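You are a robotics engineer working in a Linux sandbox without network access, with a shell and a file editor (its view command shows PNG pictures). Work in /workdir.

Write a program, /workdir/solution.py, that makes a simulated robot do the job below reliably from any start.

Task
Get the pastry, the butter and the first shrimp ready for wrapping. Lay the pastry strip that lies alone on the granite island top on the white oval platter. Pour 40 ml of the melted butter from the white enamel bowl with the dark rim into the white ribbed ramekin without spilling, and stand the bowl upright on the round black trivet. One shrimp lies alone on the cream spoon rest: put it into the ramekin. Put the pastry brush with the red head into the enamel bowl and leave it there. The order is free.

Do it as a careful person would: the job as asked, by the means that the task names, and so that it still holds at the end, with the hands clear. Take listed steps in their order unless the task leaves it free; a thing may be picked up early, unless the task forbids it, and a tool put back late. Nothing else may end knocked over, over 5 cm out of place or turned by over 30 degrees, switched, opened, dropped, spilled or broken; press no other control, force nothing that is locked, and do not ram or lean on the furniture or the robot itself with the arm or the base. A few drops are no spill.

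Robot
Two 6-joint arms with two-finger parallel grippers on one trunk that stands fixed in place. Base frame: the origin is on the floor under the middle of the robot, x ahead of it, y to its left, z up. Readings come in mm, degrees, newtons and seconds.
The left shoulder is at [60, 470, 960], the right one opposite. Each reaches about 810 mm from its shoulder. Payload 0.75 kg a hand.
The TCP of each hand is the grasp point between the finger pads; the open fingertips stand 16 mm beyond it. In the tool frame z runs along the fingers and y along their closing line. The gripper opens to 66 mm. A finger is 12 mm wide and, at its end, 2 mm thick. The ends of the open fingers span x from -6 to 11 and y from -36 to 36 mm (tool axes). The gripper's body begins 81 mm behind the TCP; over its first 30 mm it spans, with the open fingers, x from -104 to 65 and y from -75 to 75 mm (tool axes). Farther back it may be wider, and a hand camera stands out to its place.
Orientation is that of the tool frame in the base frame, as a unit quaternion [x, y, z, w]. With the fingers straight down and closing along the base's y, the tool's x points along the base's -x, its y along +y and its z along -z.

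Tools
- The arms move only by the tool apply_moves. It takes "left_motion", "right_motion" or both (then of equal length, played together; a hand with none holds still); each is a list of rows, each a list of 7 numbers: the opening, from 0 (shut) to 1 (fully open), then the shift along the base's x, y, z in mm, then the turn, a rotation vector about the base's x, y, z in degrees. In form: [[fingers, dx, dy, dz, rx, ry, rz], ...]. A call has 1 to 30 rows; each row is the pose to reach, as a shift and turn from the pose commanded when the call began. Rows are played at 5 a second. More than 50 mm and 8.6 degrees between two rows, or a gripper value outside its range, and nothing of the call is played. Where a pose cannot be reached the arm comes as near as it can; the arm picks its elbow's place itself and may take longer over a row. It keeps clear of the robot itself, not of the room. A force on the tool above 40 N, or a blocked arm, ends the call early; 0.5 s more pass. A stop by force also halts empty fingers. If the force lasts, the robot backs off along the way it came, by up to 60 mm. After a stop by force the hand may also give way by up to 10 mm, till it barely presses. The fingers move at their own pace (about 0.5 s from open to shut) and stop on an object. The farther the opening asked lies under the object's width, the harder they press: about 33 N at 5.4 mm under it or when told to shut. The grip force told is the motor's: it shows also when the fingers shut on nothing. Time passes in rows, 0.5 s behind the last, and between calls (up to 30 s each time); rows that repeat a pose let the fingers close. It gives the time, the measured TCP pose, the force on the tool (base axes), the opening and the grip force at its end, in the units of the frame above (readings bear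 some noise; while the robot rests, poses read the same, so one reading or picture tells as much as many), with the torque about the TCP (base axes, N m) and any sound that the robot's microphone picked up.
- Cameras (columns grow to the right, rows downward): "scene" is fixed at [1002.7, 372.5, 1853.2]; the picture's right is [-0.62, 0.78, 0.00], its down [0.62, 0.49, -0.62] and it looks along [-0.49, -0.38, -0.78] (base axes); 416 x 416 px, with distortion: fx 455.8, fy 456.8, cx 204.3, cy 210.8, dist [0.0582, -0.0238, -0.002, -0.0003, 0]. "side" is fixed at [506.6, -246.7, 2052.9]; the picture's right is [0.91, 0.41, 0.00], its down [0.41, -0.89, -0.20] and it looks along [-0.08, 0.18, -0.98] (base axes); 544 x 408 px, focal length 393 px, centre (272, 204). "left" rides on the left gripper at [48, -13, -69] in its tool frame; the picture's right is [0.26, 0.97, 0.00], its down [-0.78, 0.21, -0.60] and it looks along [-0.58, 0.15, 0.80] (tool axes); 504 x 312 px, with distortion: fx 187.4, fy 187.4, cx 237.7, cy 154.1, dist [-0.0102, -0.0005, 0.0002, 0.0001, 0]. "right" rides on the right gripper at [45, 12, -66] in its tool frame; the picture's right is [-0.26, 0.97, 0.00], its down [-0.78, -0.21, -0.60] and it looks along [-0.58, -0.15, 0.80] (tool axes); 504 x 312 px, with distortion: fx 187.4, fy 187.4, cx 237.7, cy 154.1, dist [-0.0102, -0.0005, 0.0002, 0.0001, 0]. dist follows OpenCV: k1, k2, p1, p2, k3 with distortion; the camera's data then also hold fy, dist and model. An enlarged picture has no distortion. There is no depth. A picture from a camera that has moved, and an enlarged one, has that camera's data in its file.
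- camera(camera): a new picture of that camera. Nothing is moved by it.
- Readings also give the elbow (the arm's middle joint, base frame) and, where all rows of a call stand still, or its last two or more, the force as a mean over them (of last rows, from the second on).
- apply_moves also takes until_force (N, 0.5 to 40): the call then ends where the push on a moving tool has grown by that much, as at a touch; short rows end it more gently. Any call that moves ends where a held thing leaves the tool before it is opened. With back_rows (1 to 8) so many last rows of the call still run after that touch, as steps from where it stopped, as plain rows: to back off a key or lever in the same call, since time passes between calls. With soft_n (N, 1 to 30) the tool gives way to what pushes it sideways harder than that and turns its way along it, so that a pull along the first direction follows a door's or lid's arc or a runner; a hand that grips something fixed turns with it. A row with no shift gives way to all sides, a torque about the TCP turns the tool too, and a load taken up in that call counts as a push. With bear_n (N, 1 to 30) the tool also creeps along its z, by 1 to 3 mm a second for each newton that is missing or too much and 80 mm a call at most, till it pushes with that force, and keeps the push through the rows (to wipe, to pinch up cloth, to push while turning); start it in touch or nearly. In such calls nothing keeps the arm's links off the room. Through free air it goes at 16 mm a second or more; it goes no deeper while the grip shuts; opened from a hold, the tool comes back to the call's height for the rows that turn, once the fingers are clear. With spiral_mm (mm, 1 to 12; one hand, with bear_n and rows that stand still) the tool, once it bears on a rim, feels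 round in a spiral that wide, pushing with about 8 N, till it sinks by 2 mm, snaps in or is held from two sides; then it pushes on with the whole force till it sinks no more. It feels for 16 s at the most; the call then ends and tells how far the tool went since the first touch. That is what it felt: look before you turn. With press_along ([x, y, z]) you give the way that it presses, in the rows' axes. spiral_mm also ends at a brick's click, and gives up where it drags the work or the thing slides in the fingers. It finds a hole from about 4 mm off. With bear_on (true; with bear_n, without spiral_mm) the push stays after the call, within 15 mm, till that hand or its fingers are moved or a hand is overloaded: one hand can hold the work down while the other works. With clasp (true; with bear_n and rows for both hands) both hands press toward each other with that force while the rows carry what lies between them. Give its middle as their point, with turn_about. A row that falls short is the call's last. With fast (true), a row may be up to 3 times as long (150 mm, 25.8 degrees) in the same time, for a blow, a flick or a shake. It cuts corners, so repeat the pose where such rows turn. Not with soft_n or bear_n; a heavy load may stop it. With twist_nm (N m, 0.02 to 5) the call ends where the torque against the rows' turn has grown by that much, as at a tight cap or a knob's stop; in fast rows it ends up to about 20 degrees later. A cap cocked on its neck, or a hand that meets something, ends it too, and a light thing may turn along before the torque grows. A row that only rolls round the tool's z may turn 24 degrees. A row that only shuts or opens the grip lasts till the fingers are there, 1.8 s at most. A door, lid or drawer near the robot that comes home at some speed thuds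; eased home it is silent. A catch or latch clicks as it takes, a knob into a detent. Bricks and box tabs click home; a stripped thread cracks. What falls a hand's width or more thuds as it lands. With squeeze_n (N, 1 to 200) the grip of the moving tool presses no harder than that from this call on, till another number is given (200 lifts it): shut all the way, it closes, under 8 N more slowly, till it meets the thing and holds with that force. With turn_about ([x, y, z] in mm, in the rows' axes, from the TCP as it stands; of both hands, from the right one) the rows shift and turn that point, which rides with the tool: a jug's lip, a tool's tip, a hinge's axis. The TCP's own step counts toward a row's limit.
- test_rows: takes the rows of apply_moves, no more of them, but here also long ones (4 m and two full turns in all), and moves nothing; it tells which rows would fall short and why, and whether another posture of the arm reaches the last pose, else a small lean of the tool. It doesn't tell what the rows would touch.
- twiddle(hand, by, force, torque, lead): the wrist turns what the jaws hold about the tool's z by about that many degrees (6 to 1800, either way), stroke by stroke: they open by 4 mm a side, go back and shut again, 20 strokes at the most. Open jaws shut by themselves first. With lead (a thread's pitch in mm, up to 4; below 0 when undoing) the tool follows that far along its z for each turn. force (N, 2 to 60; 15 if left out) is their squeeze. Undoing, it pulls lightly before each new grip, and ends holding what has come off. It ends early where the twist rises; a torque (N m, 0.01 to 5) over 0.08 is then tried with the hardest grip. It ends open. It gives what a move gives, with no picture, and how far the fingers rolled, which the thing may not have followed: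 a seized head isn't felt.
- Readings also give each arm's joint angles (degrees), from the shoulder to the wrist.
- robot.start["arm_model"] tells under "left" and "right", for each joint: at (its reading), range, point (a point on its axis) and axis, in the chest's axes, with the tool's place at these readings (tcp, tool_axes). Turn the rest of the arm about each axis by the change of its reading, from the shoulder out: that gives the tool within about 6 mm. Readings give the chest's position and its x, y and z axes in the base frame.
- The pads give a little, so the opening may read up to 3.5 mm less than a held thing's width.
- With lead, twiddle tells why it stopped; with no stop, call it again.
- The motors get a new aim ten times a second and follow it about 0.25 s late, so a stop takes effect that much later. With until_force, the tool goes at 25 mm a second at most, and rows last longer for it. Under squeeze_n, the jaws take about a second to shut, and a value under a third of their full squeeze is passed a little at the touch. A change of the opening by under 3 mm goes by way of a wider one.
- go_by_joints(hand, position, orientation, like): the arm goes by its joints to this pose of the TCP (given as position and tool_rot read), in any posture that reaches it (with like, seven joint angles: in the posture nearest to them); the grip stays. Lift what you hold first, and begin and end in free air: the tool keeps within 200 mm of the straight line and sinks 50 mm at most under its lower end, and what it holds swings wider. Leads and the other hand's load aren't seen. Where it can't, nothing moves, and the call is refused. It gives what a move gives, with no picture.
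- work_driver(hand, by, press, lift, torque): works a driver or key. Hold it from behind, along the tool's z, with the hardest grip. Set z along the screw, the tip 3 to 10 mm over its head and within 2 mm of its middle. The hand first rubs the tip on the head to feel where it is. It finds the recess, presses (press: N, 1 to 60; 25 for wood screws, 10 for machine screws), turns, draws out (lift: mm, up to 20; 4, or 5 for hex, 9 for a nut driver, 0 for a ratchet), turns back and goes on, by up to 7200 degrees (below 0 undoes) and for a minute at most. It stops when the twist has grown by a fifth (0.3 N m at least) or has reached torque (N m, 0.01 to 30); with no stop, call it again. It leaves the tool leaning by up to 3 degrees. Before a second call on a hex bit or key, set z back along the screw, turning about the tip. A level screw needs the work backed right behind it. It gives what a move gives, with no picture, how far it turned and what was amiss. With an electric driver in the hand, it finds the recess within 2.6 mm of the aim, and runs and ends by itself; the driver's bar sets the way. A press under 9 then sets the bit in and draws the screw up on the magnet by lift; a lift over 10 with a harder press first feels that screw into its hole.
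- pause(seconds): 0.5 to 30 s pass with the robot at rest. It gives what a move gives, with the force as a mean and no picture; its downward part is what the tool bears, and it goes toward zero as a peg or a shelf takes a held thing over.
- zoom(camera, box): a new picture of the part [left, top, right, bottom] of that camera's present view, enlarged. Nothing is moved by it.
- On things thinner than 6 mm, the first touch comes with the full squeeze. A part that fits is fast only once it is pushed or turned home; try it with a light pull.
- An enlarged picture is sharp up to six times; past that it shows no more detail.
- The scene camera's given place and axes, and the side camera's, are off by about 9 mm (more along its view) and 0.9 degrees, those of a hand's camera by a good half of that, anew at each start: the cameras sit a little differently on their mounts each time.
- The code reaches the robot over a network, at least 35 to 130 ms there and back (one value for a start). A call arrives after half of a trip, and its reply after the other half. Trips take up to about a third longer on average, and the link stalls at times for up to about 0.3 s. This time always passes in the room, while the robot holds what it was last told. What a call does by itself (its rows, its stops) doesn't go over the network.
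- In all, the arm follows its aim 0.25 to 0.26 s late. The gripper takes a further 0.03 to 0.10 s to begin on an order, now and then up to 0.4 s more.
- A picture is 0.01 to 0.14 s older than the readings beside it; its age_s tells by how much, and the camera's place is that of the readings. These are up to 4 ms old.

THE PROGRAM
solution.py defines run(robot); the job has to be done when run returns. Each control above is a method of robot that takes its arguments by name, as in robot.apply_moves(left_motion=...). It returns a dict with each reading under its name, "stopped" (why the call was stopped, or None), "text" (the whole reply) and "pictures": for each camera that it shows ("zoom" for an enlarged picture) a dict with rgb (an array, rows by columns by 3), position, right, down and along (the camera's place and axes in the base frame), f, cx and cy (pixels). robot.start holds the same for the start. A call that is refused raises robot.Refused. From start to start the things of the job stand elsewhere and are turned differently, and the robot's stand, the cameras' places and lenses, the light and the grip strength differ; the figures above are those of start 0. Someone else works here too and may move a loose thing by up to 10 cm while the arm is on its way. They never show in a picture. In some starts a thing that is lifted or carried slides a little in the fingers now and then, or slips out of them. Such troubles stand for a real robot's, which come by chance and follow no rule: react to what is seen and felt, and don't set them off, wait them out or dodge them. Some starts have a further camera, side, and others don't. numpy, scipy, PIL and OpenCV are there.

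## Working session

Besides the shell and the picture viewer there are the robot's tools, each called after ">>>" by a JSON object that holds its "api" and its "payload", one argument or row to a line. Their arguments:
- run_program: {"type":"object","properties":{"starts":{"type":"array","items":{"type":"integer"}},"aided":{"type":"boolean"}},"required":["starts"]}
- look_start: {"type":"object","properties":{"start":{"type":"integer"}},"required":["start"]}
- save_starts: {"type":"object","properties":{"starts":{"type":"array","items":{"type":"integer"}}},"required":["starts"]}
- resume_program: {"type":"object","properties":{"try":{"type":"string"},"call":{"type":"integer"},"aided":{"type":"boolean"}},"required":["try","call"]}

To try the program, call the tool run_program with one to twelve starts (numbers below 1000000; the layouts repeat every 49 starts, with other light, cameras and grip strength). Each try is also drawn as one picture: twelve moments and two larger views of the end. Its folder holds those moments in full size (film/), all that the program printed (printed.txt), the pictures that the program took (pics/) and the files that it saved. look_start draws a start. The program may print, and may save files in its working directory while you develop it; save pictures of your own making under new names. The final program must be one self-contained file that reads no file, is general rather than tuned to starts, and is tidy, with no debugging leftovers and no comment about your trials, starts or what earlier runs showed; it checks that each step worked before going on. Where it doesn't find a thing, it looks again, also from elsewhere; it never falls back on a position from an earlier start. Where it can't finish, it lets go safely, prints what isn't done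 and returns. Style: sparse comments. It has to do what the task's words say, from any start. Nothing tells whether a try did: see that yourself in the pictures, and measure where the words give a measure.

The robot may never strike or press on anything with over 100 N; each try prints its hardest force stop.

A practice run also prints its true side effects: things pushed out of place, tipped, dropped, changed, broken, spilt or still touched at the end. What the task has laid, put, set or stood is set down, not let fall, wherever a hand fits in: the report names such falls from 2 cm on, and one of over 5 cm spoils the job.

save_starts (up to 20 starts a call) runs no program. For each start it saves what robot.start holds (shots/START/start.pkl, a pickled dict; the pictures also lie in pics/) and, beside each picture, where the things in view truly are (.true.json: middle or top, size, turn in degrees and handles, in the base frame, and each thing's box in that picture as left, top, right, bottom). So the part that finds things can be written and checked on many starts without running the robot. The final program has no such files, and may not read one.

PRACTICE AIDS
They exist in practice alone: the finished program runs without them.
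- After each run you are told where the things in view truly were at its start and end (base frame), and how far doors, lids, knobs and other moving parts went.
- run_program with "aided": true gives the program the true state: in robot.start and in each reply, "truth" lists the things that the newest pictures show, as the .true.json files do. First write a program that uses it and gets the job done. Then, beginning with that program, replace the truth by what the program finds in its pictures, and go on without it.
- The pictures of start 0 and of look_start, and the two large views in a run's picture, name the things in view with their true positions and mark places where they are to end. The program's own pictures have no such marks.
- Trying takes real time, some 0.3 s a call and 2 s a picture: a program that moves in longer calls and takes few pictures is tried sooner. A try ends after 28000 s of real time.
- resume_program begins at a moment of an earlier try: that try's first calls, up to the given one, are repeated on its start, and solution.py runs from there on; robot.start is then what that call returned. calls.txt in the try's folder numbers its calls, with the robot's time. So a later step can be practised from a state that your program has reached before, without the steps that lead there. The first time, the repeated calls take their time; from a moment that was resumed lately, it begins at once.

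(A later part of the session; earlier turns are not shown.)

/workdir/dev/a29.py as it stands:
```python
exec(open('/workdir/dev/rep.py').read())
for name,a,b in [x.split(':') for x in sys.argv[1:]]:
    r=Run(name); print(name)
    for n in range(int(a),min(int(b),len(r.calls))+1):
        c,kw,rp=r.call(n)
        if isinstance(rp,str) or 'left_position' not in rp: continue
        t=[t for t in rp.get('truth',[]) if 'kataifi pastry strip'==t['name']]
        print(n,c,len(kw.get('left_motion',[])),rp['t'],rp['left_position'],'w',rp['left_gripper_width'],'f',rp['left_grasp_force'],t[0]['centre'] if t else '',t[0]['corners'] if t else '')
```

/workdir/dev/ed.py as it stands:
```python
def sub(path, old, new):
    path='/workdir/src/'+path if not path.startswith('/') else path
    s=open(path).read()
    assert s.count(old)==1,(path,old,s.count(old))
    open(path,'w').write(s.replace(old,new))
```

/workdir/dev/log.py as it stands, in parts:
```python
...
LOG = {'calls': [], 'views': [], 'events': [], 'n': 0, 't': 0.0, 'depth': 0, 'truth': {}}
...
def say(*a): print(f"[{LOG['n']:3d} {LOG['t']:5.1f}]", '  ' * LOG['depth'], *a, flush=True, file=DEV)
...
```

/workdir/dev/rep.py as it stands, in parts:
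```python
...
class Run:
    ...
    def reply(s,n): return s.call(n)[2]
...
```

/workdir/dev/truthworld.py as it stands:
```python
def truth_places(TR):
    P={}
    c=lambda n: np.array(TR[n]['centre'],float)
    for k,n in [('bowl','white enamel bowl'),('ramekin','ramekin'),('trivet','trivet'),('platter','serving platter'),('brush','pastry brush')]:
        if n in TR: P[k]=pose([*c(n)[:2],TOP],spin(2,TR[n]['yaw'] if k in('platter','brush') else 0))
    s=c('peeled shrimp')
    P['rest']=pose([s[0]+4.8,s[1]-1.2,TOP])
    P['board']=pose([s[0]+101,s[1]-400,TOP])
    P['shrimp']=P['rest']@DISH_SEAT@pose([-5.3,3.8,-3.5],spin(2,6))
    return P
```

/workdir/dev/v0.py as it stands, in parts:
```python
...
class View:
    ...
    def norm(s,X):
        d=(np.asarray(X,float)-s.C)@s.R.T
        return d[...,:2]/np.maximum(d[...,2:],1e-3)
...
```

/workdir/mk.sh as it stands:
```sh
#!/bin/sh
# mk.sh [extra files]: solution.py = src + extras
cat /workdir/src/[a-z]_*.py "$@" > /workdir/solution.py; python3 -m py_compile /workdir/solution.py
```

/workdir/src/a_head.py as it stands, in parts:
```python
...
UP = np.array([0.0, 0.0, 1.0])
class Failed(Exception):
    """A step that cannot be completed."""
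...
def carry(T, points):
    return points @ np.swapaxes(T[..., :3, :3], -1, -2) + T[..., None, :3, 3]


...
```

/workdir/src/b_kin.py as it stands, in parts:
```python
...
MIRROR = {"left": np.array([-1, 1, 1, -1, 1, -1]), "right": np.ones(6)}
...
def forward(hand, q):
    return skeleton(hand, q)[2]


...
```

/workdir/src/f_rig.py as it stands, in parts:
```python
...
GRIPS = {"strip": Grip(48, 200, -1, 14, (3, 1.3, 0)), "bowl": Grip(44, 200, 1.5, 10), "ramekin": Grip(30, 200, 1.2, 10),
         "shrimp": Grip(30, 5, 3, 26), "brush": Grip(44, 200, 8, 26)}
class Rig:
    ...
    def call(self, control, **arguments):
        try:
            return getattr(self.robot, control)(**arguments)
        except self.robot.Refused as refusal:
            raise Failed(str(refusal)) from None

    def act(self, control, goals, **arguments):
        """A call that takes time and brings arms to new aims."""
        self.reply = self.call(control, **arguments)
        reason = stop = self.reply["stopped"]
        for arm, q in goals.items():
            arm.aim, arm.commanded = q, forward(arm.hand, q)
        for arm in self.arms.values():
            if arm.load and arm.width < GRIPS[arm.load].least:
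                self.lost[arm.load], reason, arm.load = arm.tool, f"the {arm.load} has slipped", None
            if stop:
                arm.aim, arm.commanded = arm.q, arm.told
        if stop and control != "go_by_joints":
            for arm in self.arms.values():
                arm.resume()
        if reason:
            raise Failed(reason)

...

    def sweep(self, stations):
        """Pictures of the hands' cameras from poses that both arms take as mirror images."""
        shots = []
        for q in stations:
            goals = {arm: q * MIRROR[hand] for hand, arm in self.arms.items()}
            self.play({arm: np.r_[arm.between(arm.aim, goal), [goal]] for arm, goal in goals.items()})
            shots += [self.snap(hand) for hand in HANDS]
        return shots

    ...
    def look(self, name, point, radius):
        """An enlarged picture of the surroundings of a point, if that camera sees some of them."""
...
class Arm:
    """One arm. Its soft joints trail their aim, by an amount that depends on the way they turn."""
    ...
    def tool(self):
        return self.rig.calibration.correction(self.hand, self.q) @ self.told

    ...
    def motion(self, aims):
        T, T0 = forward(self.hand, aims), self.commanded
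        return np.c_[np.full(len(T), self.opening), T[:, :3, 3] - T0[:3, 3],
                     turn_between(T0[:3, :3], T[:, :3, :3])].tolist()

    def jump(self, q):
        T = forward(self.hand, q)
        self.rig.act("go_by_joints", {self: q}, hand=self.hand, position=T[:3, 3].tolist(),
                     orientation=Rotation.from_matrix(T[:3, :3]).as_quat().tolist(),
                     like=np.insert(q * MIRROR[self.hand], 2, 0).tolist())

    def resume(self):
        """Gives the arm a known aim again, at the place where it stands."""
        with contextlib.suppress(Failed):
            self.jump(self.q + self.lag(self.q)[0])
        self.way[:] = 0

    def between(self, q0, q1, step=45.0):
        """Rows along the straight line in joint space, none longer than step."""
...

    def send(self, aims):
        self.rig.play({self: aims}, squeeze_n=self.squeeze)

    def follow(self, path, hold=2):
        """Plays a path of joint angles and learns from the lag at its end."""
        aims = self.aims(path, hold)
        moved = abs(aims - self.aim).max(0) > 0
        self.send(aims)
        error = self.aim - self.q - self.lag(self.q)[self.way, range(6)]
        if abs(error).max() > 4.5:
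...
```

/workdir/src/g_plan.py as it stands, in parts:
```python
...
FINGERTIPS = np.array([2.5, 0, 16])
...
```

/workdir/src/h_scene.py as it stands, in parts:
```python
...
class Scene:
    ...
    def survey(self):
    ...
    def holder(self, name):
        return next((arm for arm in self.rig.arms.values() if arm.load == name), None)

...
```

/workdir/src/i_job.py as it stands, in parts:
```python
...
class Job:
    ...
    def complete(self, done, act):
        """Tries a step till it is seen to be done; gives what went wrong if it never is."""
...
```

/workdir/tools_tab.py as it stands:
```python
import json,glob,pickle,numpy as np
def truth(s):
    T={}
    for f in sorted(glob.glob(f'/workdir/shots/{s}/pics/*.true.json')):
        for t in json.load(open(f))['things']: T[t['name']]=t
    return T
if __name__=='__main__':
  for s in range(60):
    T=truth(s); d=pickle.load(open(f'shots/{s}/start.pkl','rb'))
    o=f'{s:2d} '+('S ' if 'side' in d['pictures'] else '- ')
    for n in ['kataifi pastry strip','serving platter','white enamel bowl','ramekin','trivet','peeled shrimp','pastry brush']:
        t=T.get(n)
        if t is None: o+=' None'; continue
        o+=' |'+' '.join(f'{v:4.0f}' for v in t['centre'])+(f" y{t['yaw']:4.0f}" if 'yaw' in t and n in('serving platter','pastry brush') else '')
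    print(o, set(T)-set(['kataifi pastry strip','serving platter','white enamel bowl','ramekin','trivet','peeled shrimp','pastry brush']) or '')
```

```bash
cd /workdir && grep -n "DRAPE_LEAD\|stages" src/*.py | cut -c1-150 && cat > dev/x6.py <<'EOF'

# ======== experiment: drape
def _z(s, tag):
    arm = s.scene.holder('strip') or s.rig.arms['left']
    s.rig.look('scene', arm.tool[:3, 3] - 70 * UP, 170); t = LOG['truth'].get('kataifi pastry strip', {})
    say('Z', tag, carry(arm.tool, FINGERTIPS[None])[0], t.get('centre'), t.get('corners'), arm.width, s.rig.reply[arm.hand + '_grasp_force'])
_glide = Arm.glide
def _run6(s):
    def g(arm, T, step=8.0):
        _glide(arm, T, step); _z(s, 'glide')
    Arm.glide = g
    s.scene.survey()
    print(s.complete(s.pastry_laid, s.lay_pastry)); _z(s, 'end')
    c = np.array(LOG['truth']['kataifi pastry strip']['corners']); print('span', np.linalg.norm(c[:, None] - c, axis=-1).max().round(), 'top', LOG['truth']['kataifi pastry strip']['top_z'])
Job.run = _run6
EOF
./mk.sh dev/log.py dev/x6.py
```

```text
src/f_rig.py:14:# least and most: the opening with the thing held; stages: openings to close to in turn, till the fingers press
src/f_rig.py:15:Grip = collections.namedtuple("Grip", "opening squeeze least most stages", defaults=[(0,)])
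src/g_plan.py:116:DRAPE_LEAD = np.array([170.0, 115, 70, 40, 18, 0])[:, None]  # of the pinch, toward where the free end is to lie
src/g_plan.py:141:            outward = lean * DRAPE_LEAD / DRAPE_LEAD[0] * unit(np.cross(end.pose[:3, 3] - SHOULDER[hand], UP))
src/g_plan.py:142:            path = pose(end.pose[:3, 3] + share * DRAPE_LEAD * way[:3, 0], turn(outward) @ end.pose[:3, :3])
src/i_job.py:41:        for width in grip.stages:
```

>>> {"api": "run_program", "payload": {
  "starts": [0,1,3,4,6,11,24,25],
  "aided": true
}}

```text
start 0: the program ran to its end; ended at 161 s after 149 calls; force stops 0; side effects: none; picture: runs/016_start0/film.png
truly, at the start (base frame, mm): kataifi pastry strip middle [578.0, 101.0, 919.0]; serving platter middle [610.0, 250.0, 928.0], turned -90.0 degrees; white enamel bowl middle [661.0, -208.0, 953.0], turned -174.0 degrees; ramekin middle [600.0, 0.0, 937.0], turned -90.0 degrees; trivet middle [425.0, -72.0, 923.0], turned -90.0 degrees; peeled shrimp middle [684.0, 33.0, 932.0]; pastry brush middle [589.0, -378.0, 920.0], turned 171.0 degrees
truly, at the end (base frame, mm): kataifi pastry strip middle [602.0, 251.0, 926.0]; serving platter middle [610.0, 250.0, 928.0], turned -90.0 degrees; white enamel bowl middle [661.0, -208.0, 953.0], turned -174.0 degrees; ramekin middle [600.0, 0.0, 937.0], turned -90.0 degrees; trivet middle [425.0, -72.0, 923.0], turned -90.0 degrees; peeled shrimp middle [684.0, 33.0, 932.0]; pastry brush middle [589.0, -378.0, 920.0], turned 171.0 degrees; cream spoon rest middle [724.0, 31.0, 941.0], turned -90.0 degrees
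None
span 209.0 top 934.0
t 160.0 calls 149 fails [] ml None

start 1: the program ran to its end; ended at 163 s after 136 calls; force stops 0; side effects: none; picture: runs/016_start1/film.png
truly, at the start (base frame, mm): kataifi pastry strip middle [478.0, 101.0, 919.0]; serving platter middle [510.0, 250.0, 928.0], turned -90.0 degrees; white enamel bowl middle [490.0, -150.0, 953.0], turned -90.0 degrees; ramekin middle [500.0, 0.0, 937.0], turned -90.0 degrees; trivet middle [330.0, -29.0, 923.0], turned -96.0 degrees; peeled shrimp middle [584.0, 33.0, 932.0]; pastry brush middle [527.0, -294.0, 920.0], turned -165.0 degrees; cream spoon rest middle [624.0, 32.0, 941.0], turned -90.0 degrees; lemon middle [640.0, -660.0, 942.0], turned -60.0 degrees
truly, at the end (base frame, mm): kataifi pastry strip middle [508.0, 253.0, 927.0]; serving platter middle [510.0, 250.0, 928.0], turned -90.0 degrees; white enamel bowl middle [490.0, -150.0, 953.0], turned -90.0 degrees; ramekin middle [500.0, 0.0, 937.0], turned -90.0 degrees; trivet middle [330.0, -29.0, 923.0], turned -96.0 degrees; peeled shrimp middle [584.0, 33.0, 932.0]; pastry brush middle [527.0, -294.0, 920.0], turned -165.0 degrees; cream spoon rest middle [624.0, 32.0, 941.0], turned -90.0 degrees; black pot lid middle [855.0, 424.0, 1081.0], turned -66.0 degrees; black pot middle [855.0, 424.0, 983.0], turned -55.0 degrees
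None
span 219.0 top 937.0
t 162.8 calls 136 fails [] ml None

start 3: the program ran to its end; ended at 176 s after 149 calls; force stops 0; side effects: none; picture: runs/016_start3/film.png
truly, at the start (base frame, mm): kataifi pastry strip middle [528.0, 51.0, 919.0]; serving platter middle [560.0, 200.0, 928.0], turned -90.0 degrees; white enamel bowl middle [540.0, -200.0, 953.0], turned -90.0 degrees; ramekin middle [550.0, -50.0, 937.0], turned -90.0 degrees; trivet middle [381.0, -108.0, 923.0], turned -180.0 degrees; peeled shrimp middle [634.0, -17.0, 932.0]; pastry brush middle [577.0, -420.0, 920.0], turned -125.0 degrees
truly, at the end (base frame, mm): kataifi pastry strip middle [573.0, 192.0, 927.0]; serving platter middle [560.0, 200.0, 928.0], turned -90.0 degrees; white enamel bowl middle [540.0, -200.0, 953.0], turned -90.0 degrees; ramekin middle [550.0, -50.0, 937.0], turned -90.0 degrees; trivet middle [381.0, -108.0, 923.0], turned -180.0 degrees; peeled shrimp middle [634.0, -17.0, 932.0]; pastry brush middle [577.0, -420.0, 920.0], turned -125.0 degrees; cream spoon rest middle [674.0, -18.0, 941.0], turned -90.0 degrees; black pot lid middle [905.0, 374.0, 1081.0], turned -66.0 degrees; black pot middle [905.0, 374.0, 983.0], turned -55.0 degrees
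None
span 221.0 top 940.0
t 175.7 calls 149 fails [] ml None

start 4: the program ran to its end; ended at 247 s after 190 calls; force stops 0; side effects: none; picture: runs/016_start4/film.png
truly, at the start (base frame, mm): kataifi pastry strip middle [478.0, 1.0, 919.0]; serving platter middle [510.0, 150.0, 928.0], turned -90.0 degrees; white enamel bowl middle [490.0, -250.0, 953.0], turned -90.0 degrees; ramekin middle [500.0, -100.0, 937.0], turned -90.0 degrees; trivet middle [335.0, -256.0, 923.0], turned 77.0 degrees; peeled shrimp middle [584.0, -67.0, 932.0]; pastry brush middle [402.0, -455.0, 920.0], turned -175.0 degrees; cream spoon rest middle [624.0, -68.0, 941.0], turned -90.0 degrees
truly, at the end (base frame, mm): kataifi pastry strip middle [514.0, 162.0, 926.0]; serving platter middle [510.0, 150.0, 928.0], turned -90.0 degrees; white enamel bowl middle [490.0, -250.0, 953.0], turned -90.0 degrees; ramekin middle [500.0, -100.0, 937.0], turned -90.0 degrees; trivet middle [335.0, -256.0, 923.0], turned 77.0 degrees; peeled shrimp middle [584.0, -67.0, 932.0]; pastry brush middle [402.0, -455.0, 920.0], turned -175.0 degrees; cream spoon rest middle [624.0, -68.0, 941.0], turned -90.0 degrees; black pot lid middle [855.0, 324.0, 1081.0], turned -66.0 degrees; black pot middle [855.0, 324.0, 983.0], turned -55.0 degrees
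None
span 209.0 top 933.0
t 246.1 calls 190 fails ['88 set_fingers: stopped in row 2 (left hand): the held thing left '] ml None

start 6: the program ran to its end; ended at 172 s after 139 calls; force stops 0; side effects: none; picture: runs/016_start6/film.png
truly, at the start (base frame, mm): kataifi pastry strip middle [578.0, 51.0, 919.0]; serving platter middle [610.0, 200.0, 928.0], turned -90.0 degrees; white enamel bowl middle [590.0, -200.0, 953.0], turned -90.0 degrees; ramekin middle [600.0, -50.0, 937.0], turned -90.0 degrees; trivet middle [425.0, -122.0, 923.0], turned -90.0 degrees; peeled shrimp middle [684.0, -17.0, 932.0]; pastry brush middle [599.0, -441.0, 920.0], turned -156.0 degrees
truly, at the end (base frame, mm): kataifi pastry strip middle [606.0, 202.0, 926.0]; serving platter middle [610.0, 200.0, 928.0], turned -90.0 degrees; white enamel bowl middle [590.0, -200.0, 953.0], turned -90.0 degrees; ramekin middle [600.0, -50.0, 937.0], turned -90.0 degrees; trivet middle [425.0, -122.0, 923.0], turned -90.0 degrees; peeled shrimp middle [684.0, -17.0, 932.0]; pastry brush middle [599.0, -441.0, 920.0], turned -156.0 degrees; cream spoon rest middle [724.0, -18.0, 941.0], turned -90.0 degrees; black pot lid middle [955.0, 374.0, 1081.0], turned -66.0 degrees; black pot middle [955.0, 374.0, 983.0], turned -55.0 degrees
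None
span 211.0 top 934.0
t 171.8 calls 139 fails [] ml None

start 11: the program ran to its end; ended at 251 s after 231 calls; force stops 0; side effects: none; picture: runs/016_start11/film.png
truly, at the start (base frame, mm): kataifi pastry strip middle [528.0, 1.0, 919.0]; serving platter middle [560.0, 150.0, 928.0], turned -90.0 degrees; white enamel bowl middle [597.0, -296.0, 953.0], turned -82.0 degrees; ramekin middle [550.0, -100.0, 937.0], turned -90.0 degrees; trivet middle [391.0, -213.0, 923.0], turned -167.0 degrees; peeled shrimp middle [634.0, -67.0, 932.0]; pastry brush middle [552.0, -502.0, 920.0], turned 49.0 degrees
truly, at the end (base frame, mm): kataifi pastry strip middle [565.0, 155.0, 926.0]; serving platter middle [560.0, 150.0, 928.0], turned -90.0 degrees; white enamel bowl middle [597.0, -296.0, 953.0], turned -82.0 degrees; ramekin middle [550.0, -100.0, 937.0], turned -90.0 degrees; trivet middle [391.0, -213.0, 923.0], turned -167.0 degrees; peeled shrimp middle [634.0, -67.0, 932.0]; pastry brush middle [552.0, -502.0, 920.0], turned 49.0 degrees; cream spoon rest middle [674.0, -68.0, 941.0], turned -90.0 degrees; black pot lid middle [905.0, 324.0, 1081.0], turned -66.0 degrees; black pot middle [905.0, 324.0, 983.0], turned -55.0 degrees
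None
span 218.0 top 934.0
t 250.8 calls 231 fails ['103 set_fingers: stopped in row 3 (left hand): the held thing left ', '164 lay_pastry: stopped in row 3 (left hand): the held thing left '] ml None

start 24: the program ran to its end; ended at 282 s after 286 calls; force stops 0; side effects: kataifi strip is still touched; picture: runs/016_start24/film.png
truly, at the start (base frame, mm): kataifi pastry strip middle [428.0, 51.0, 919.0]; serving platter middle [460.0, 200.0, 928.0], turned -90.0 degrees; white enamel bowl middle [527.0, -209.0, 953.0], turned 96.0 degrees; ramekin middle [450.0, -50.0, 937.0], turned -90.0 degrees; trivet middle [295.0, -159.0, 923.0], turned -25.0 degrees; peeled shrimp middle [534.0, -17.0, 932.0]; pastry brush middle [494.0, -457.0, 920.0], turned -68.0 degrees; cream spoon rest middle [574.0, -18.0, 941.0], turned -90.0 degrees
truly, at the end (base frame, mm): kataifi pastry strip middle [430.0, 240.0, 1085.0]; serving platter middle [460.0, 200.0, 928.0], turned -90.0 degrees; white enamel bowl middle [527.0, -209.0, 953.0], turned 96.0 degrees; ramekin middle [450.0, -50.0, 937.0], turned -90.0 degrees; trivet middle [295.0, -159.0, 923.0], turned -25.0 degrees; peeled shrimp middle [534.0, -17.0, 932.0]; pastry brush middle [494.0, -457.0, 920.0], turned -68.0 degrees; cream spoon rest middle [574.0, -18.0, 941.0], turned -90.0 degrees; lemon middle [590.0, -710.0, 942.0], turned -60.0 degrees; garlic bulb middle [580.0, -810.0, 940.0], turned -90.0 degrees; black pot lid middle [805.0, 374.0, 1081.0], turned -66.0 degrees
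stopped in row 5 (left hand): the held thing left the tool; the commanded pose is now the measured one
span 178.0 top 1173.0
t 280.3 calls 286 fails ['109 lay_pastry: stopped in row 7 (left hand): the held thing left ', '143 lay_pastry: stopped in row 8 (left hand): the held thing left ', '174 lay_pastry: stopped in row 9 (left hand): the held thing left ', '205 lay_pastry: stopped in row 6 (left hand): the held thing left ', '236 lay_pastry: stopped in row 6 (left hand): the held thing left ', '267 lay_pastry: stopped in row 5 (left hand): the held thing left '] ml None

start 25: the program ran to its end; ended at 154 s after 148 calls; force stops 0; side effects: none; picture: runs/016_start25/film.png
truly, at the start (base frame, mm): kataifi pastry strip middle [578.0, 51.0, 919.0]; serving platter middle [610.0, 200.0, 928.0], turned -90.0 degrees; white enamel bowl middle [638.0, -202.0, 953.0], turned 1.0 degrees; ramekin middle [600.0, -50.0, 937.0], turned -90.0 degrees; trivet middle [440.0, -277.0, 923.0], turned -77.0 degrees; peeled shrimp middle [684.0, -17.0, 932.0]; pastry brush middle [660.0, -344.0, 920.0], turned 0.0 degrees
truly, at the end (base frame, mm): kataifi pastry strip middle [599.0, 201.0, 926.0]; serving platter middle [610.0, 200.0, 928.0], turned -90.0 degrees; white enamel bowl middle [638.0, -202.0, 953.0], turned 1.0 degrees; ramekin middle [600.0, -50.0, 937.0], turned -90.0 degrees; trivet middle [440.0, -277.0, 923.0], turned -77.0 degrees; peeled shrimp middle [684.0, -17.0, 932.0]; pastry brush middle [660.0, -344.0, 920.0], turned 0.0 degrees; cream spoon rest middle [724.0, -19.0, 941.0], turned -90.0 degrees; black pot lid middle [955.0, 374.0, 1081.0], turned -66.0 degrees
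None
span 211.0 top 934.0
t 153.1 calls 148 fails [] ml None
```

```bash
cd /workdir/dev; python3 a29.py 016_start4:85:90 016_start11:101:105 016_start11:155:167 016_start24:94:112 016_start24:138:146 016_start24:170:176 | sed 's/\.0//g' | cut -c1-110; for s in 0 1 3 6 25; do grep -h " Z " ../runs/016_start$s/dev.txt | awk '{printf "%s/%s ", $(NF-1), $NF}'; echo; done
```

```text
016_start4
85 apply_moves 1 115.7 [391, 9.9, 930.7] w 48.1 f 0.7 [478, 1, 919] [[585, 2, 916], [379, 29, 915], [364, 13, 
86 apply_moves 3 117 [388.5, 9.4, 932.3] w 2.5 f 0 [472, -6, 921] [[575, 0, 916], [364, 19, 916], [364, 19, 91
87 go_by_joints 0 117.9 [389.6, 7.6, 935.6] w 2.8 f 1.4 [473, -7, 922] [[575, 0, 916], [367, 15, 915], [367, 1
88 go_by_joints 0 118.7 [389.2, 6.8, 936.5] w 3.2 f 2.4 [470, -2, 921] [[576, -1, 916], [370, 14, 916], [370, 
89 apply_moves 3 120.1 [389.3, 6.4, 937.6] w 30.4 f 0.1 [471, -3, 920] [[576, -1, 916], [364, 8, 916], [364, 8
90 apply_moves 10 122.7 [383.6, 13.5, 1066.3] w 30.4 f 0 [470, -3, 919] [[576, -1, 916], [363, 9, 916], [363, 
016_start11
101 apply_moves 3 115.6 [434.3, 12.7, 929.5] w 3.1 f 3.7 [528, -1, 920] [[635, 3, 916], [412, 15, 917], [412, 
102 go_by_joints 0 116.4 [433.9, 11.5, 931.1] w 3.1 f 3.2 [528, -2, 920] [[635, 3, 916], [411, 13, 918], [411,
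103 go_by_joints 0 117.2 [434.1, 11, 931.7] w 3.1 f 3.2 [528, -2, 920] [[635, 3, 916], [411, 12, 919], [411, 1
104 apply_moves 3 118.5 [434.3, 10.7, 933.3] w 30.3 f 0.1 [528, -2, 919] [[635, 3, 916], [413, 9, 916], [413, 
105 apply_moves 10 121.1 [429.6, 16, 1062.5] w 30.3 f 0.1 [528, -2, 919] [[635, 3, 916], [414, 7, 917], [414, 
016_start11
155 apply_moves 2 174.6 [438.2, 8.4, 928.7] w 47.9 f 0 [528, -2, 919] [[635, 3, 916], [414, 7, 917], [414, 7, 
156 apply_moves 2 175.6 [438.2, 8.2, 928.7] w 47.6 f 0.1 [528, -2, 919] [[635, 3, 916], [414, 7, 917], [414, 7
157 apply_moves 2 176.6 [438.3, 8.2, 928.7] w 47.6 f 0 [528, -2, 919] [[635, 3, 916], [414, 7, 917], [414, 7, 
158 apply_moves 2 177.5 [438.3, 8, 928.7] w 47.3 f 0.2 [528, -2, 919] [[635, 3, 916], [414, 7, 917], [414, 7, 
159 apply_moves 2 178.5 [438.4, 7.9, 928.7] w 47.3 f 0 [528, -2, 919] [[635, 3, 916], [414, 7, 917], [414, 7, 
160 apply_moves 1 179.2 [438.2, 8.1, 928.8] w 47.6 f 0.1 [528, -2, 919] [[635, 3, 916], [414, 7, 917], [414, 7
161 apply_moves 3 180.6 [437.6, 7.1, 928.6] w 3.1 f 3.3 [527, -4, 919] [[631, -29, 914], [635, 3, 916], [412, 
162 apply_moves 21 181.6 [437.8, 7.2, 931.5] w 3.1 f 3.8 [527, -4, 920] [[631, -29, 914], [635, 3, 916], [412,
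163 go_by_joints 0 182.4 [436.6, 6.2, 932] w 3.1 f 3.5 [527, -5, 920] [[631, -29, 914], [635, 3, 916], [411, 6
164 go_by_joints 0 183.2 [436.7, 5.9, 933.5] w 3.1 f 3 [527, -5, 921] [[631, -29, 914], [635, 3, 916], [411, 6
165 apply_moves 30 189.8 [416.2, 34, 1162.8] w 3.1 f 3.8 [465, 24, 1095] [[484, 6, 985], [494, 37, 1001], [394
166 apply_moves 3 190.9 [416.1, 34, 1164] w 3.1 f 3.7 [464, 27, 1095] [[478, 12, 1049], [489, 44, 1002], [393,
167 apply_moves 0 192.3 [416.3, 34.5, 1164.8] w 3.1 f 3.9 [464, 27, 1096] [[478, 11, 1049], [489, 44, 1002], [
016_start24
96 apply_moves 2 108.8 [338.8, 62.5, 954.8] w 47.9 f 0.1 [428, 51, 919] [[535, 52, 916], [329, 79, 915], [314,
97 apply_moves 2 109.8 [339.1, 62.4, 950.2] w 47.9 f 0 [428, 51, 919] [[535, 52, 916], [329, 79, 915], [314, 6
98 apply_moves 2 110.8 [339.1, 61.8, 948.6] w 47.9 f 0 [428, 51, 919] [[535, 52, 916], [329, 79, 915], [314, 6
99 apply_moves 2 111.8 [338.2, 63.1, 939.9] w 47.9 f 0.1 [428, 51, 919] [[535, 52, 916], [329, 79, 915], [314,
100 apply_moves 2 112.9 [338.8, 62.7, 937.7] w 47.9 f 0.1 [428, 51, 919] [[535, 52, 916], [329, 79, 915], [314
101 apply_moves 2 113.9 [338.8, 62.4, 932.2] w 47.9 f 0.1 [428, 51, 919] [[535, 52, 916], [329, 79, 915], [314
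102 apply_moves 2 114.9 [338.9, 62.4, 931.3] w 47.9 f 0 [428, 51, 919] [[535, 52, 916], [329, 79, 915], [314, 
103 apply_moves 2 115.9 [338.9, 62.3, 931.3] w 47.9 f 0 [428, 51, 919] [[535, 52, 916], [329, 79, 915], [314, 
104 apply_moves 2 116.9 [338.9, 62.3, 931.3] w 47.6 f 0 [428, 51, 919] [[535, 52, 916], [329, 79, 915], [314, 
105 apply_moves 1 117.8 [338.9, 62.3, 931.3] w 47.6 f 0 [428, 51, 919] [[535, 52, 916], [329, 79, 915], [314, 
106 apply_moves 3 119.7 [339, 61.7, 931.2] w 3.1 f 2.8 [427, 47, 919] [[534, 54, 916], [312, 67, 916], [312, 6
107 apply_moves 21 121.7 [339, 62.1, 989.5] w 3.1 f 2.6 [420, 46, 948] [[522, 52, 917], [312, 65, 971], [312, 
108 go_by_joints 0 122.5 [339.7, 61.3, 991.3] w 3.1 f 2.6 [421, 46, 948] [[522, 52, 917], [313, 65, 972], [313
109 go_by_joints 0 123.4 [339.8, 61.1, 992.2] w 3.1 f 2.8 [421, 46, 948] [[522, 52, 917], [313, 65, 973], [313
110 apply_moves 26 129.2 [314, 97.4, 1170.6] w 3.1 f 3.2 [362, 83, 1103] [[373, 64, 993], [386, 97, 1038], [29
111 apply_moves 0 130.6 [313.9, 97.5, 1170.9] w 3.1 f 2.3 [360, 85, 1103] [[370, 67, 1057], [383, 101, 1037], 
112 apply_moves 0 135.5 [313.8, 97.8, 1171.6] w 3.1 f 2.6 [361, 86, 1103] [[387, 87, 994], [384, 102, 1038], [
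016_start24
139 apply_moves 9 157.5 [456.4, 165.7, 1024.5] w 3.1 f 2.5 [455, 235, 966] [[462, 136, 1011], [463, 328, 933],
141 apply_moves 8 159.7 [457, 140.8, 987] w 3.1 f 2.5 [454, 222, 946] [[461, 112, 973], [463, 326, 932], [431,
142 go_by_joints 0 160.5 [457, 140.8, 987.4] w 3.1 f 2.7 [455, 222, 947] [[461, 112, 973], [463, 326, 932], [4
143 go_by_joints 0 161.4 [457.2, 140.8, 988] w 3.1 f 2.8 [455, 222, 947] [[461, 112, 974], [463, 326, 932], [4
144 apply_moves 27 167.4 [424.5, 166.6, 1168.6] w 3.1 f 2.6 [434, 203, 1078] [[432, 135, 1162], [454, 216, 963
145 apply_moves 0 168.8 [424.2, 166.5, 1168.8] w 3.1 f 3 [433, 200, 1078] [[431, 135, 1162], [431, 221, 1061],
146 apply_moves 0 170.5 [423.8, 166.8, 1169.7] w 3.1 f 3.6 [432, 202, 1078] [[431, 135, 1163], [429, 225, 963]
016_start24
170 apply_moves 10 186.5 [448.6, 198, 1065.1] w 3.1 f 2.7 [446, 269, 999] [[455, 168, 1054], [447, 365, 947], 
172 apply_moves 9 189.2 [455.6, 164.7, 1023.7] w 3.1 f 3 [454, 234, 965] [[461, 135, 1011], [462, 327, 933], [
173 go_by_joints 0 190.1 [455.9, 164.3, 1026.5] w 3.1 f 2.5 [454, 233, 967] [[461, 135, 1014], [462, 326, 932]
174 go_by_joints 0 190.9 [456.5, 164.1, 1028.5] w 3.1 f 3 [455, 231, 968] [[462, 134, 1016], [463, 322, 931], 
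175 apply_moves 22 195.9 [423.1, 190.3, 1177.6] w 3.1 f 2.5 [432, 223, 1086] [[431, 159, 1172], [429, 243, 106
176 apply_moves 0 197.4 [423.1, 190.4, 1178.3] w 3.1 f 2.8 [432, 224, 1087] [[431, 159, 1173], [429, 245, 1070
3.0/2.8 3.0/3.3 3.0/3.2 3.0/2.9 3.0/3.2 3.0/3.0 66.0/0.1 
3.1/3.5 3.1/3.5 3.1/3.9 3.1/3.1 3.1/3.1 3.1/3.4 66.0/0.1 
3.4/2.0 3.4/2.0 3.4/1.9 3.4/2.2 3.4/2.1 3.4/1.7 66.0/0.0 
3.7/2.1 3.5/2.4 3.5/2.1 3.5/1.8 3.5/2.8 3.5/2.0 66.0/0.1 
3.1/3.0 3.1/2.4 3.1/2.7 3.1/2.6 3.1/2.6 3.1/2.5 66.0/0.0 
```

```bash
cd /workdir/runs && grep -l "held thing left" */dev.txt | tr '\n' ' '; echo; grep -h "held thing left" 01[0-4]*/dev.txt | grep STOPPED | cut -c1-90
```

```text
014_start4/dev.txt 015_start1/dev.txt 016_start11/dev.txt 016_start24/dev.txt 016_start4/dev.txt 
[ 98 145.9]    STOPPED stopped in row 10 (left hand): the held thing left the tool; the co
```

```bash
cd /workdir/dev && python3 - <<'EOF'
from ed import sub
s=open('/workdir/src/f_rig.py').read()
a=s.index('    def act(self'); b=s.index('    def sweep(self')
s=s[:a]+'''    def order(self, control, goals, **arguments):
        """A call that takes time and brings arms to new aims; gives why it was stopped, if it was."""
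        self.reply = self.call(control, **arguments)
        for arm, q in goals.items():
            arm.aim, arm.commanded = q, forward(arm.hand, q)
        for arm in self.arms.values() if self.reply["stopped"] else ():
            arm.aim, arm.commanded = arm.q, arm.told
        return self.reply["stopped"]

    def act(self, control, goals, **arguments):
        """Gives False if the call was cut short for the loss of a load that is in fact still held."""
        stop = self.order(control, goals, **arguments)
        for arm in self.arms.values() if stop else ():
            arm.resume()
        for arm in self.arms.values():
            if arm.load and arm.width < GRIPS[arm.load].least:
                name, arm.load = arm.load, None
                self.lost[name] = arm.tool
                raise Failed(f"the {name} has slipped")
        if stop and "held thing" not in stop:
            raise Failed(stop)
        return not stop

    def wait(self, seconds):
        self.act("pause", {}, seconds=seconds)

    def play(self, aims, **options):
        """Plays one row for each set of commanded joint angles; gives whether all were played."""
        count = max(len(q) for q in aims.values())
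        for first in range(0, count, 30):
            index = np.arange(first, min(first + 30, count))
            rows = {arm: q[np.minimum(index, len(q) - 1)] for arm, q in aims.items()}
            if not self.act("apply_moves", {arm: q[-1] for arm, q in rows.items()},
                            **{arm.hand + "_motion": arm.motion(q) for arm, q in rows.items()}, **options):
                return False
        return True

'''+s[b:]
open('/workdir/src/f_rig.py','w').write(s)
sub('f_rig.py','''        self.rig.act("go_by_joints", {self: q}, hand=self.hand, position=T[:3, 3].tolist(),
                     orientation=Rotation.from_matrix(T[:3, :3]).as_quat().tolist(),
                     like=np.insert(q * MIRROR[self.hand], 2, 0).tolist())''','''        self.rig.order("go_by_joints", {self: q}, hand=self.hand, position=T[:3, 3].tolist(),
                       orientation=Rotation.from_matrix(T[:3, :3]).as_quat().tolist(),
                       like=np.insert(q * MIRROR[self.hand], 2, 0).tolist())''')
sub('f_rig.py','''        self.way[:] = 0
''','''        self.way = np.zeros(6, int)
''')
sub('f_rig.py','''    def send(self, aims):
        self.rig.play({self: aims}, squeeze_n=self.squeeze)
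''','''    def send(self, aims):
        aims, way = np.array(aims), self.way
        for _ in range(20):
            if self.rig.play({self: aims}, squeeze_n=self.squeeze):
                return
            reached = abs(aims - self.aim).max(1).argmin()
            aims, self.way = np.r_[self.between(self.aim, aims[reached], 12), aims[reached:]], way
        raise Failed("the move is cut short again and again")
''')
EOF
cd .. && ./mk.sh dev/log.py && sed -n 1,60p dev/dry.py
```

```text
# kinematic dry run with perception stubbed by the truth
import sys,os,pickle,glob
sys.path.insert(0,'/workdir')
G=globals()
for _f in sorted(glob.glob('/workdir/src/[a-z]_*.py')): exec(compile(open(_f).read(),_f,'exec'))
from tools_tab import truth
exec(open('/workdir/dev/truthworld.py').read())
def told(rd,h): return pose(rd[h+'_position'],Rotation.from_quat(rd[h+'_tool_rot']).as_matrix())
class Fake:
    class Refused(Exception): pass
    def __init__(s,n):
        s.start=pickle.load(open(f'/workdir/shots/{n}/start.pkl','rb'))
        s.T={h:told(s.start,h) for h in HANDS}; s.t=0; s.w={h:66. for h in HANDS}; s.calls=0
    def rep(s,**k):
        r=dict(s.start); r.update(t=s.t,stopped=None,text='',**k); s.calls+=1
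        for h in HANDS:
            q=inverse(h,s.T[h]); q=q-np.array([0,-1.4,-.4,0,-.17,0]); T=forward(h,q)
            r[h+'_position']=T[:3,3]; r[h+'_tool_rot']=Rotation.from_matrix(T[:3,:3]).as_quat(); r[h+'_joint angles']=np.insert(q*MIRROR[h],2,0); r[h+'_gripper_width']=s.w[h]
        return r
    def go_by_joints(s,hand,position,orientation,like): s.T[hand]=pose(position,Rotation.from_quat(orientation).as_matrix()); s.t+=2; return s.rep()
    def apply_moves(s,**k):
        for h in HANDS:
            if h+'_motion' in k:
                m=np.array(k[h+'_motion']); assert 1<=len(m)<=30
                a=np.r_[np.zeros((1,7)),m]; assert np.linalg.norm(np.diff(a[:,1:4],axis=0),axis=1).max()<50
                Rr=turn(a[:,4:]); assert np.linalg.norm(turn_between(Rr[:-1],Rr[1:]),axis=1).max()<8.6
                Ts=pose(s.T[h][:3,3]+m[:,1:4],turn(m[:,4:])@s.T[h][:3,:3]); q=inverse(h,Ts); arm=JOB.rig.arms[h]
                if joint_room(q).min()<0: say('LIMIT',h,q[joint_room(q).argmin()])
                if len(q)>1 and abs(np.diff(q,axis=0)).max()>20: say('JUMP',h,abs(np.diff(q,axis=0)).max(0))
                if arm.load=='bowl':
                    tl=np.degrees(np.arccos((Ts@arm.held)[:,2,2])).max()
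                    if tl>30 and len(m)>8: say('TILT',tl)
                g=arm.other.gap_to(Ts).min()
                if g<10: say('GAP',h,g)
                s.T[h]=Ts[-1]; s.w[h]=max(m[-1,0]*66,9); n=len(m)
        s.t+=n*.2+.6; return s.rep()
    def pause(s,seconds): s.t+=seconds; return s.rep()
    def camera(s,camera): return s.rep()
    def zoom(s,camera,box): return s.rep(pictures={'zoom':s.start['pictures'][camera]})
N=int(sys.argv[1]); TR=truth(N); P=truth_places(TR)
Calibration.fit=lambda *a:{'l':7}
def _upd(s,e,v=()): s.places.update({k:v for k,v in P.items() if k!='shrimp' and k not in s.places and not s.holder(k)})
Scene.update=_upd
def _insp(s,n):
    T=s.places.setdefault(n,P[n]); s.look_at(T[:3,3],100); LOG['found']=[(T,1.,1.)]; return T
Scene.inspect=_insp
def _strip_i(s):
    k=np.array(TR['kataifi pastry strip']['centre'],float); T=pose([*k[:2],TOP+4],spin(2,-9.5))
    if 'strip' in JOB.taken_at: T=P['platter']
    s.strip=carry(T,Grid((-106,-19),(106,19),2).at(0).reshape(-1,3)); return s.strip
Scene.inspect_strip=_strip_i
Scene.confirm=lambda s,p:None
def _reg(s,a): LOG['sup']=0
Job.regard=_reg
def _m(s,v):
    a=v.other; s.volume=max(s.volume,5.5*(np.degrees(np.arccos((a.tool@a.held)[2,2]))-45.5))
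Job.measure=_m
shows_shrimp=shows_brush=lambda *a:True
_ji=Job.__init__
def ji(s,r): G['JOB']=s; _ji(s,r)
```

```bash
cd /workdir/dev && timeout 500 python3 dry.py 0 2>&1 | tail -5; grep -E "LIMIT|JUMP|GAP|TILT|FAILED" dev.txt | head; cd .. && ./mk.sh dev/log.py
```

```text
t 432.4999999999997 calls 314 fails [] ml 38.9
432.4999999999997 314
[128 161.4]    TILT 30.433101844208096
[163 201.7]    TILT 52.699178844868314
[167 207.7]    TILT 44.889110324619466
```

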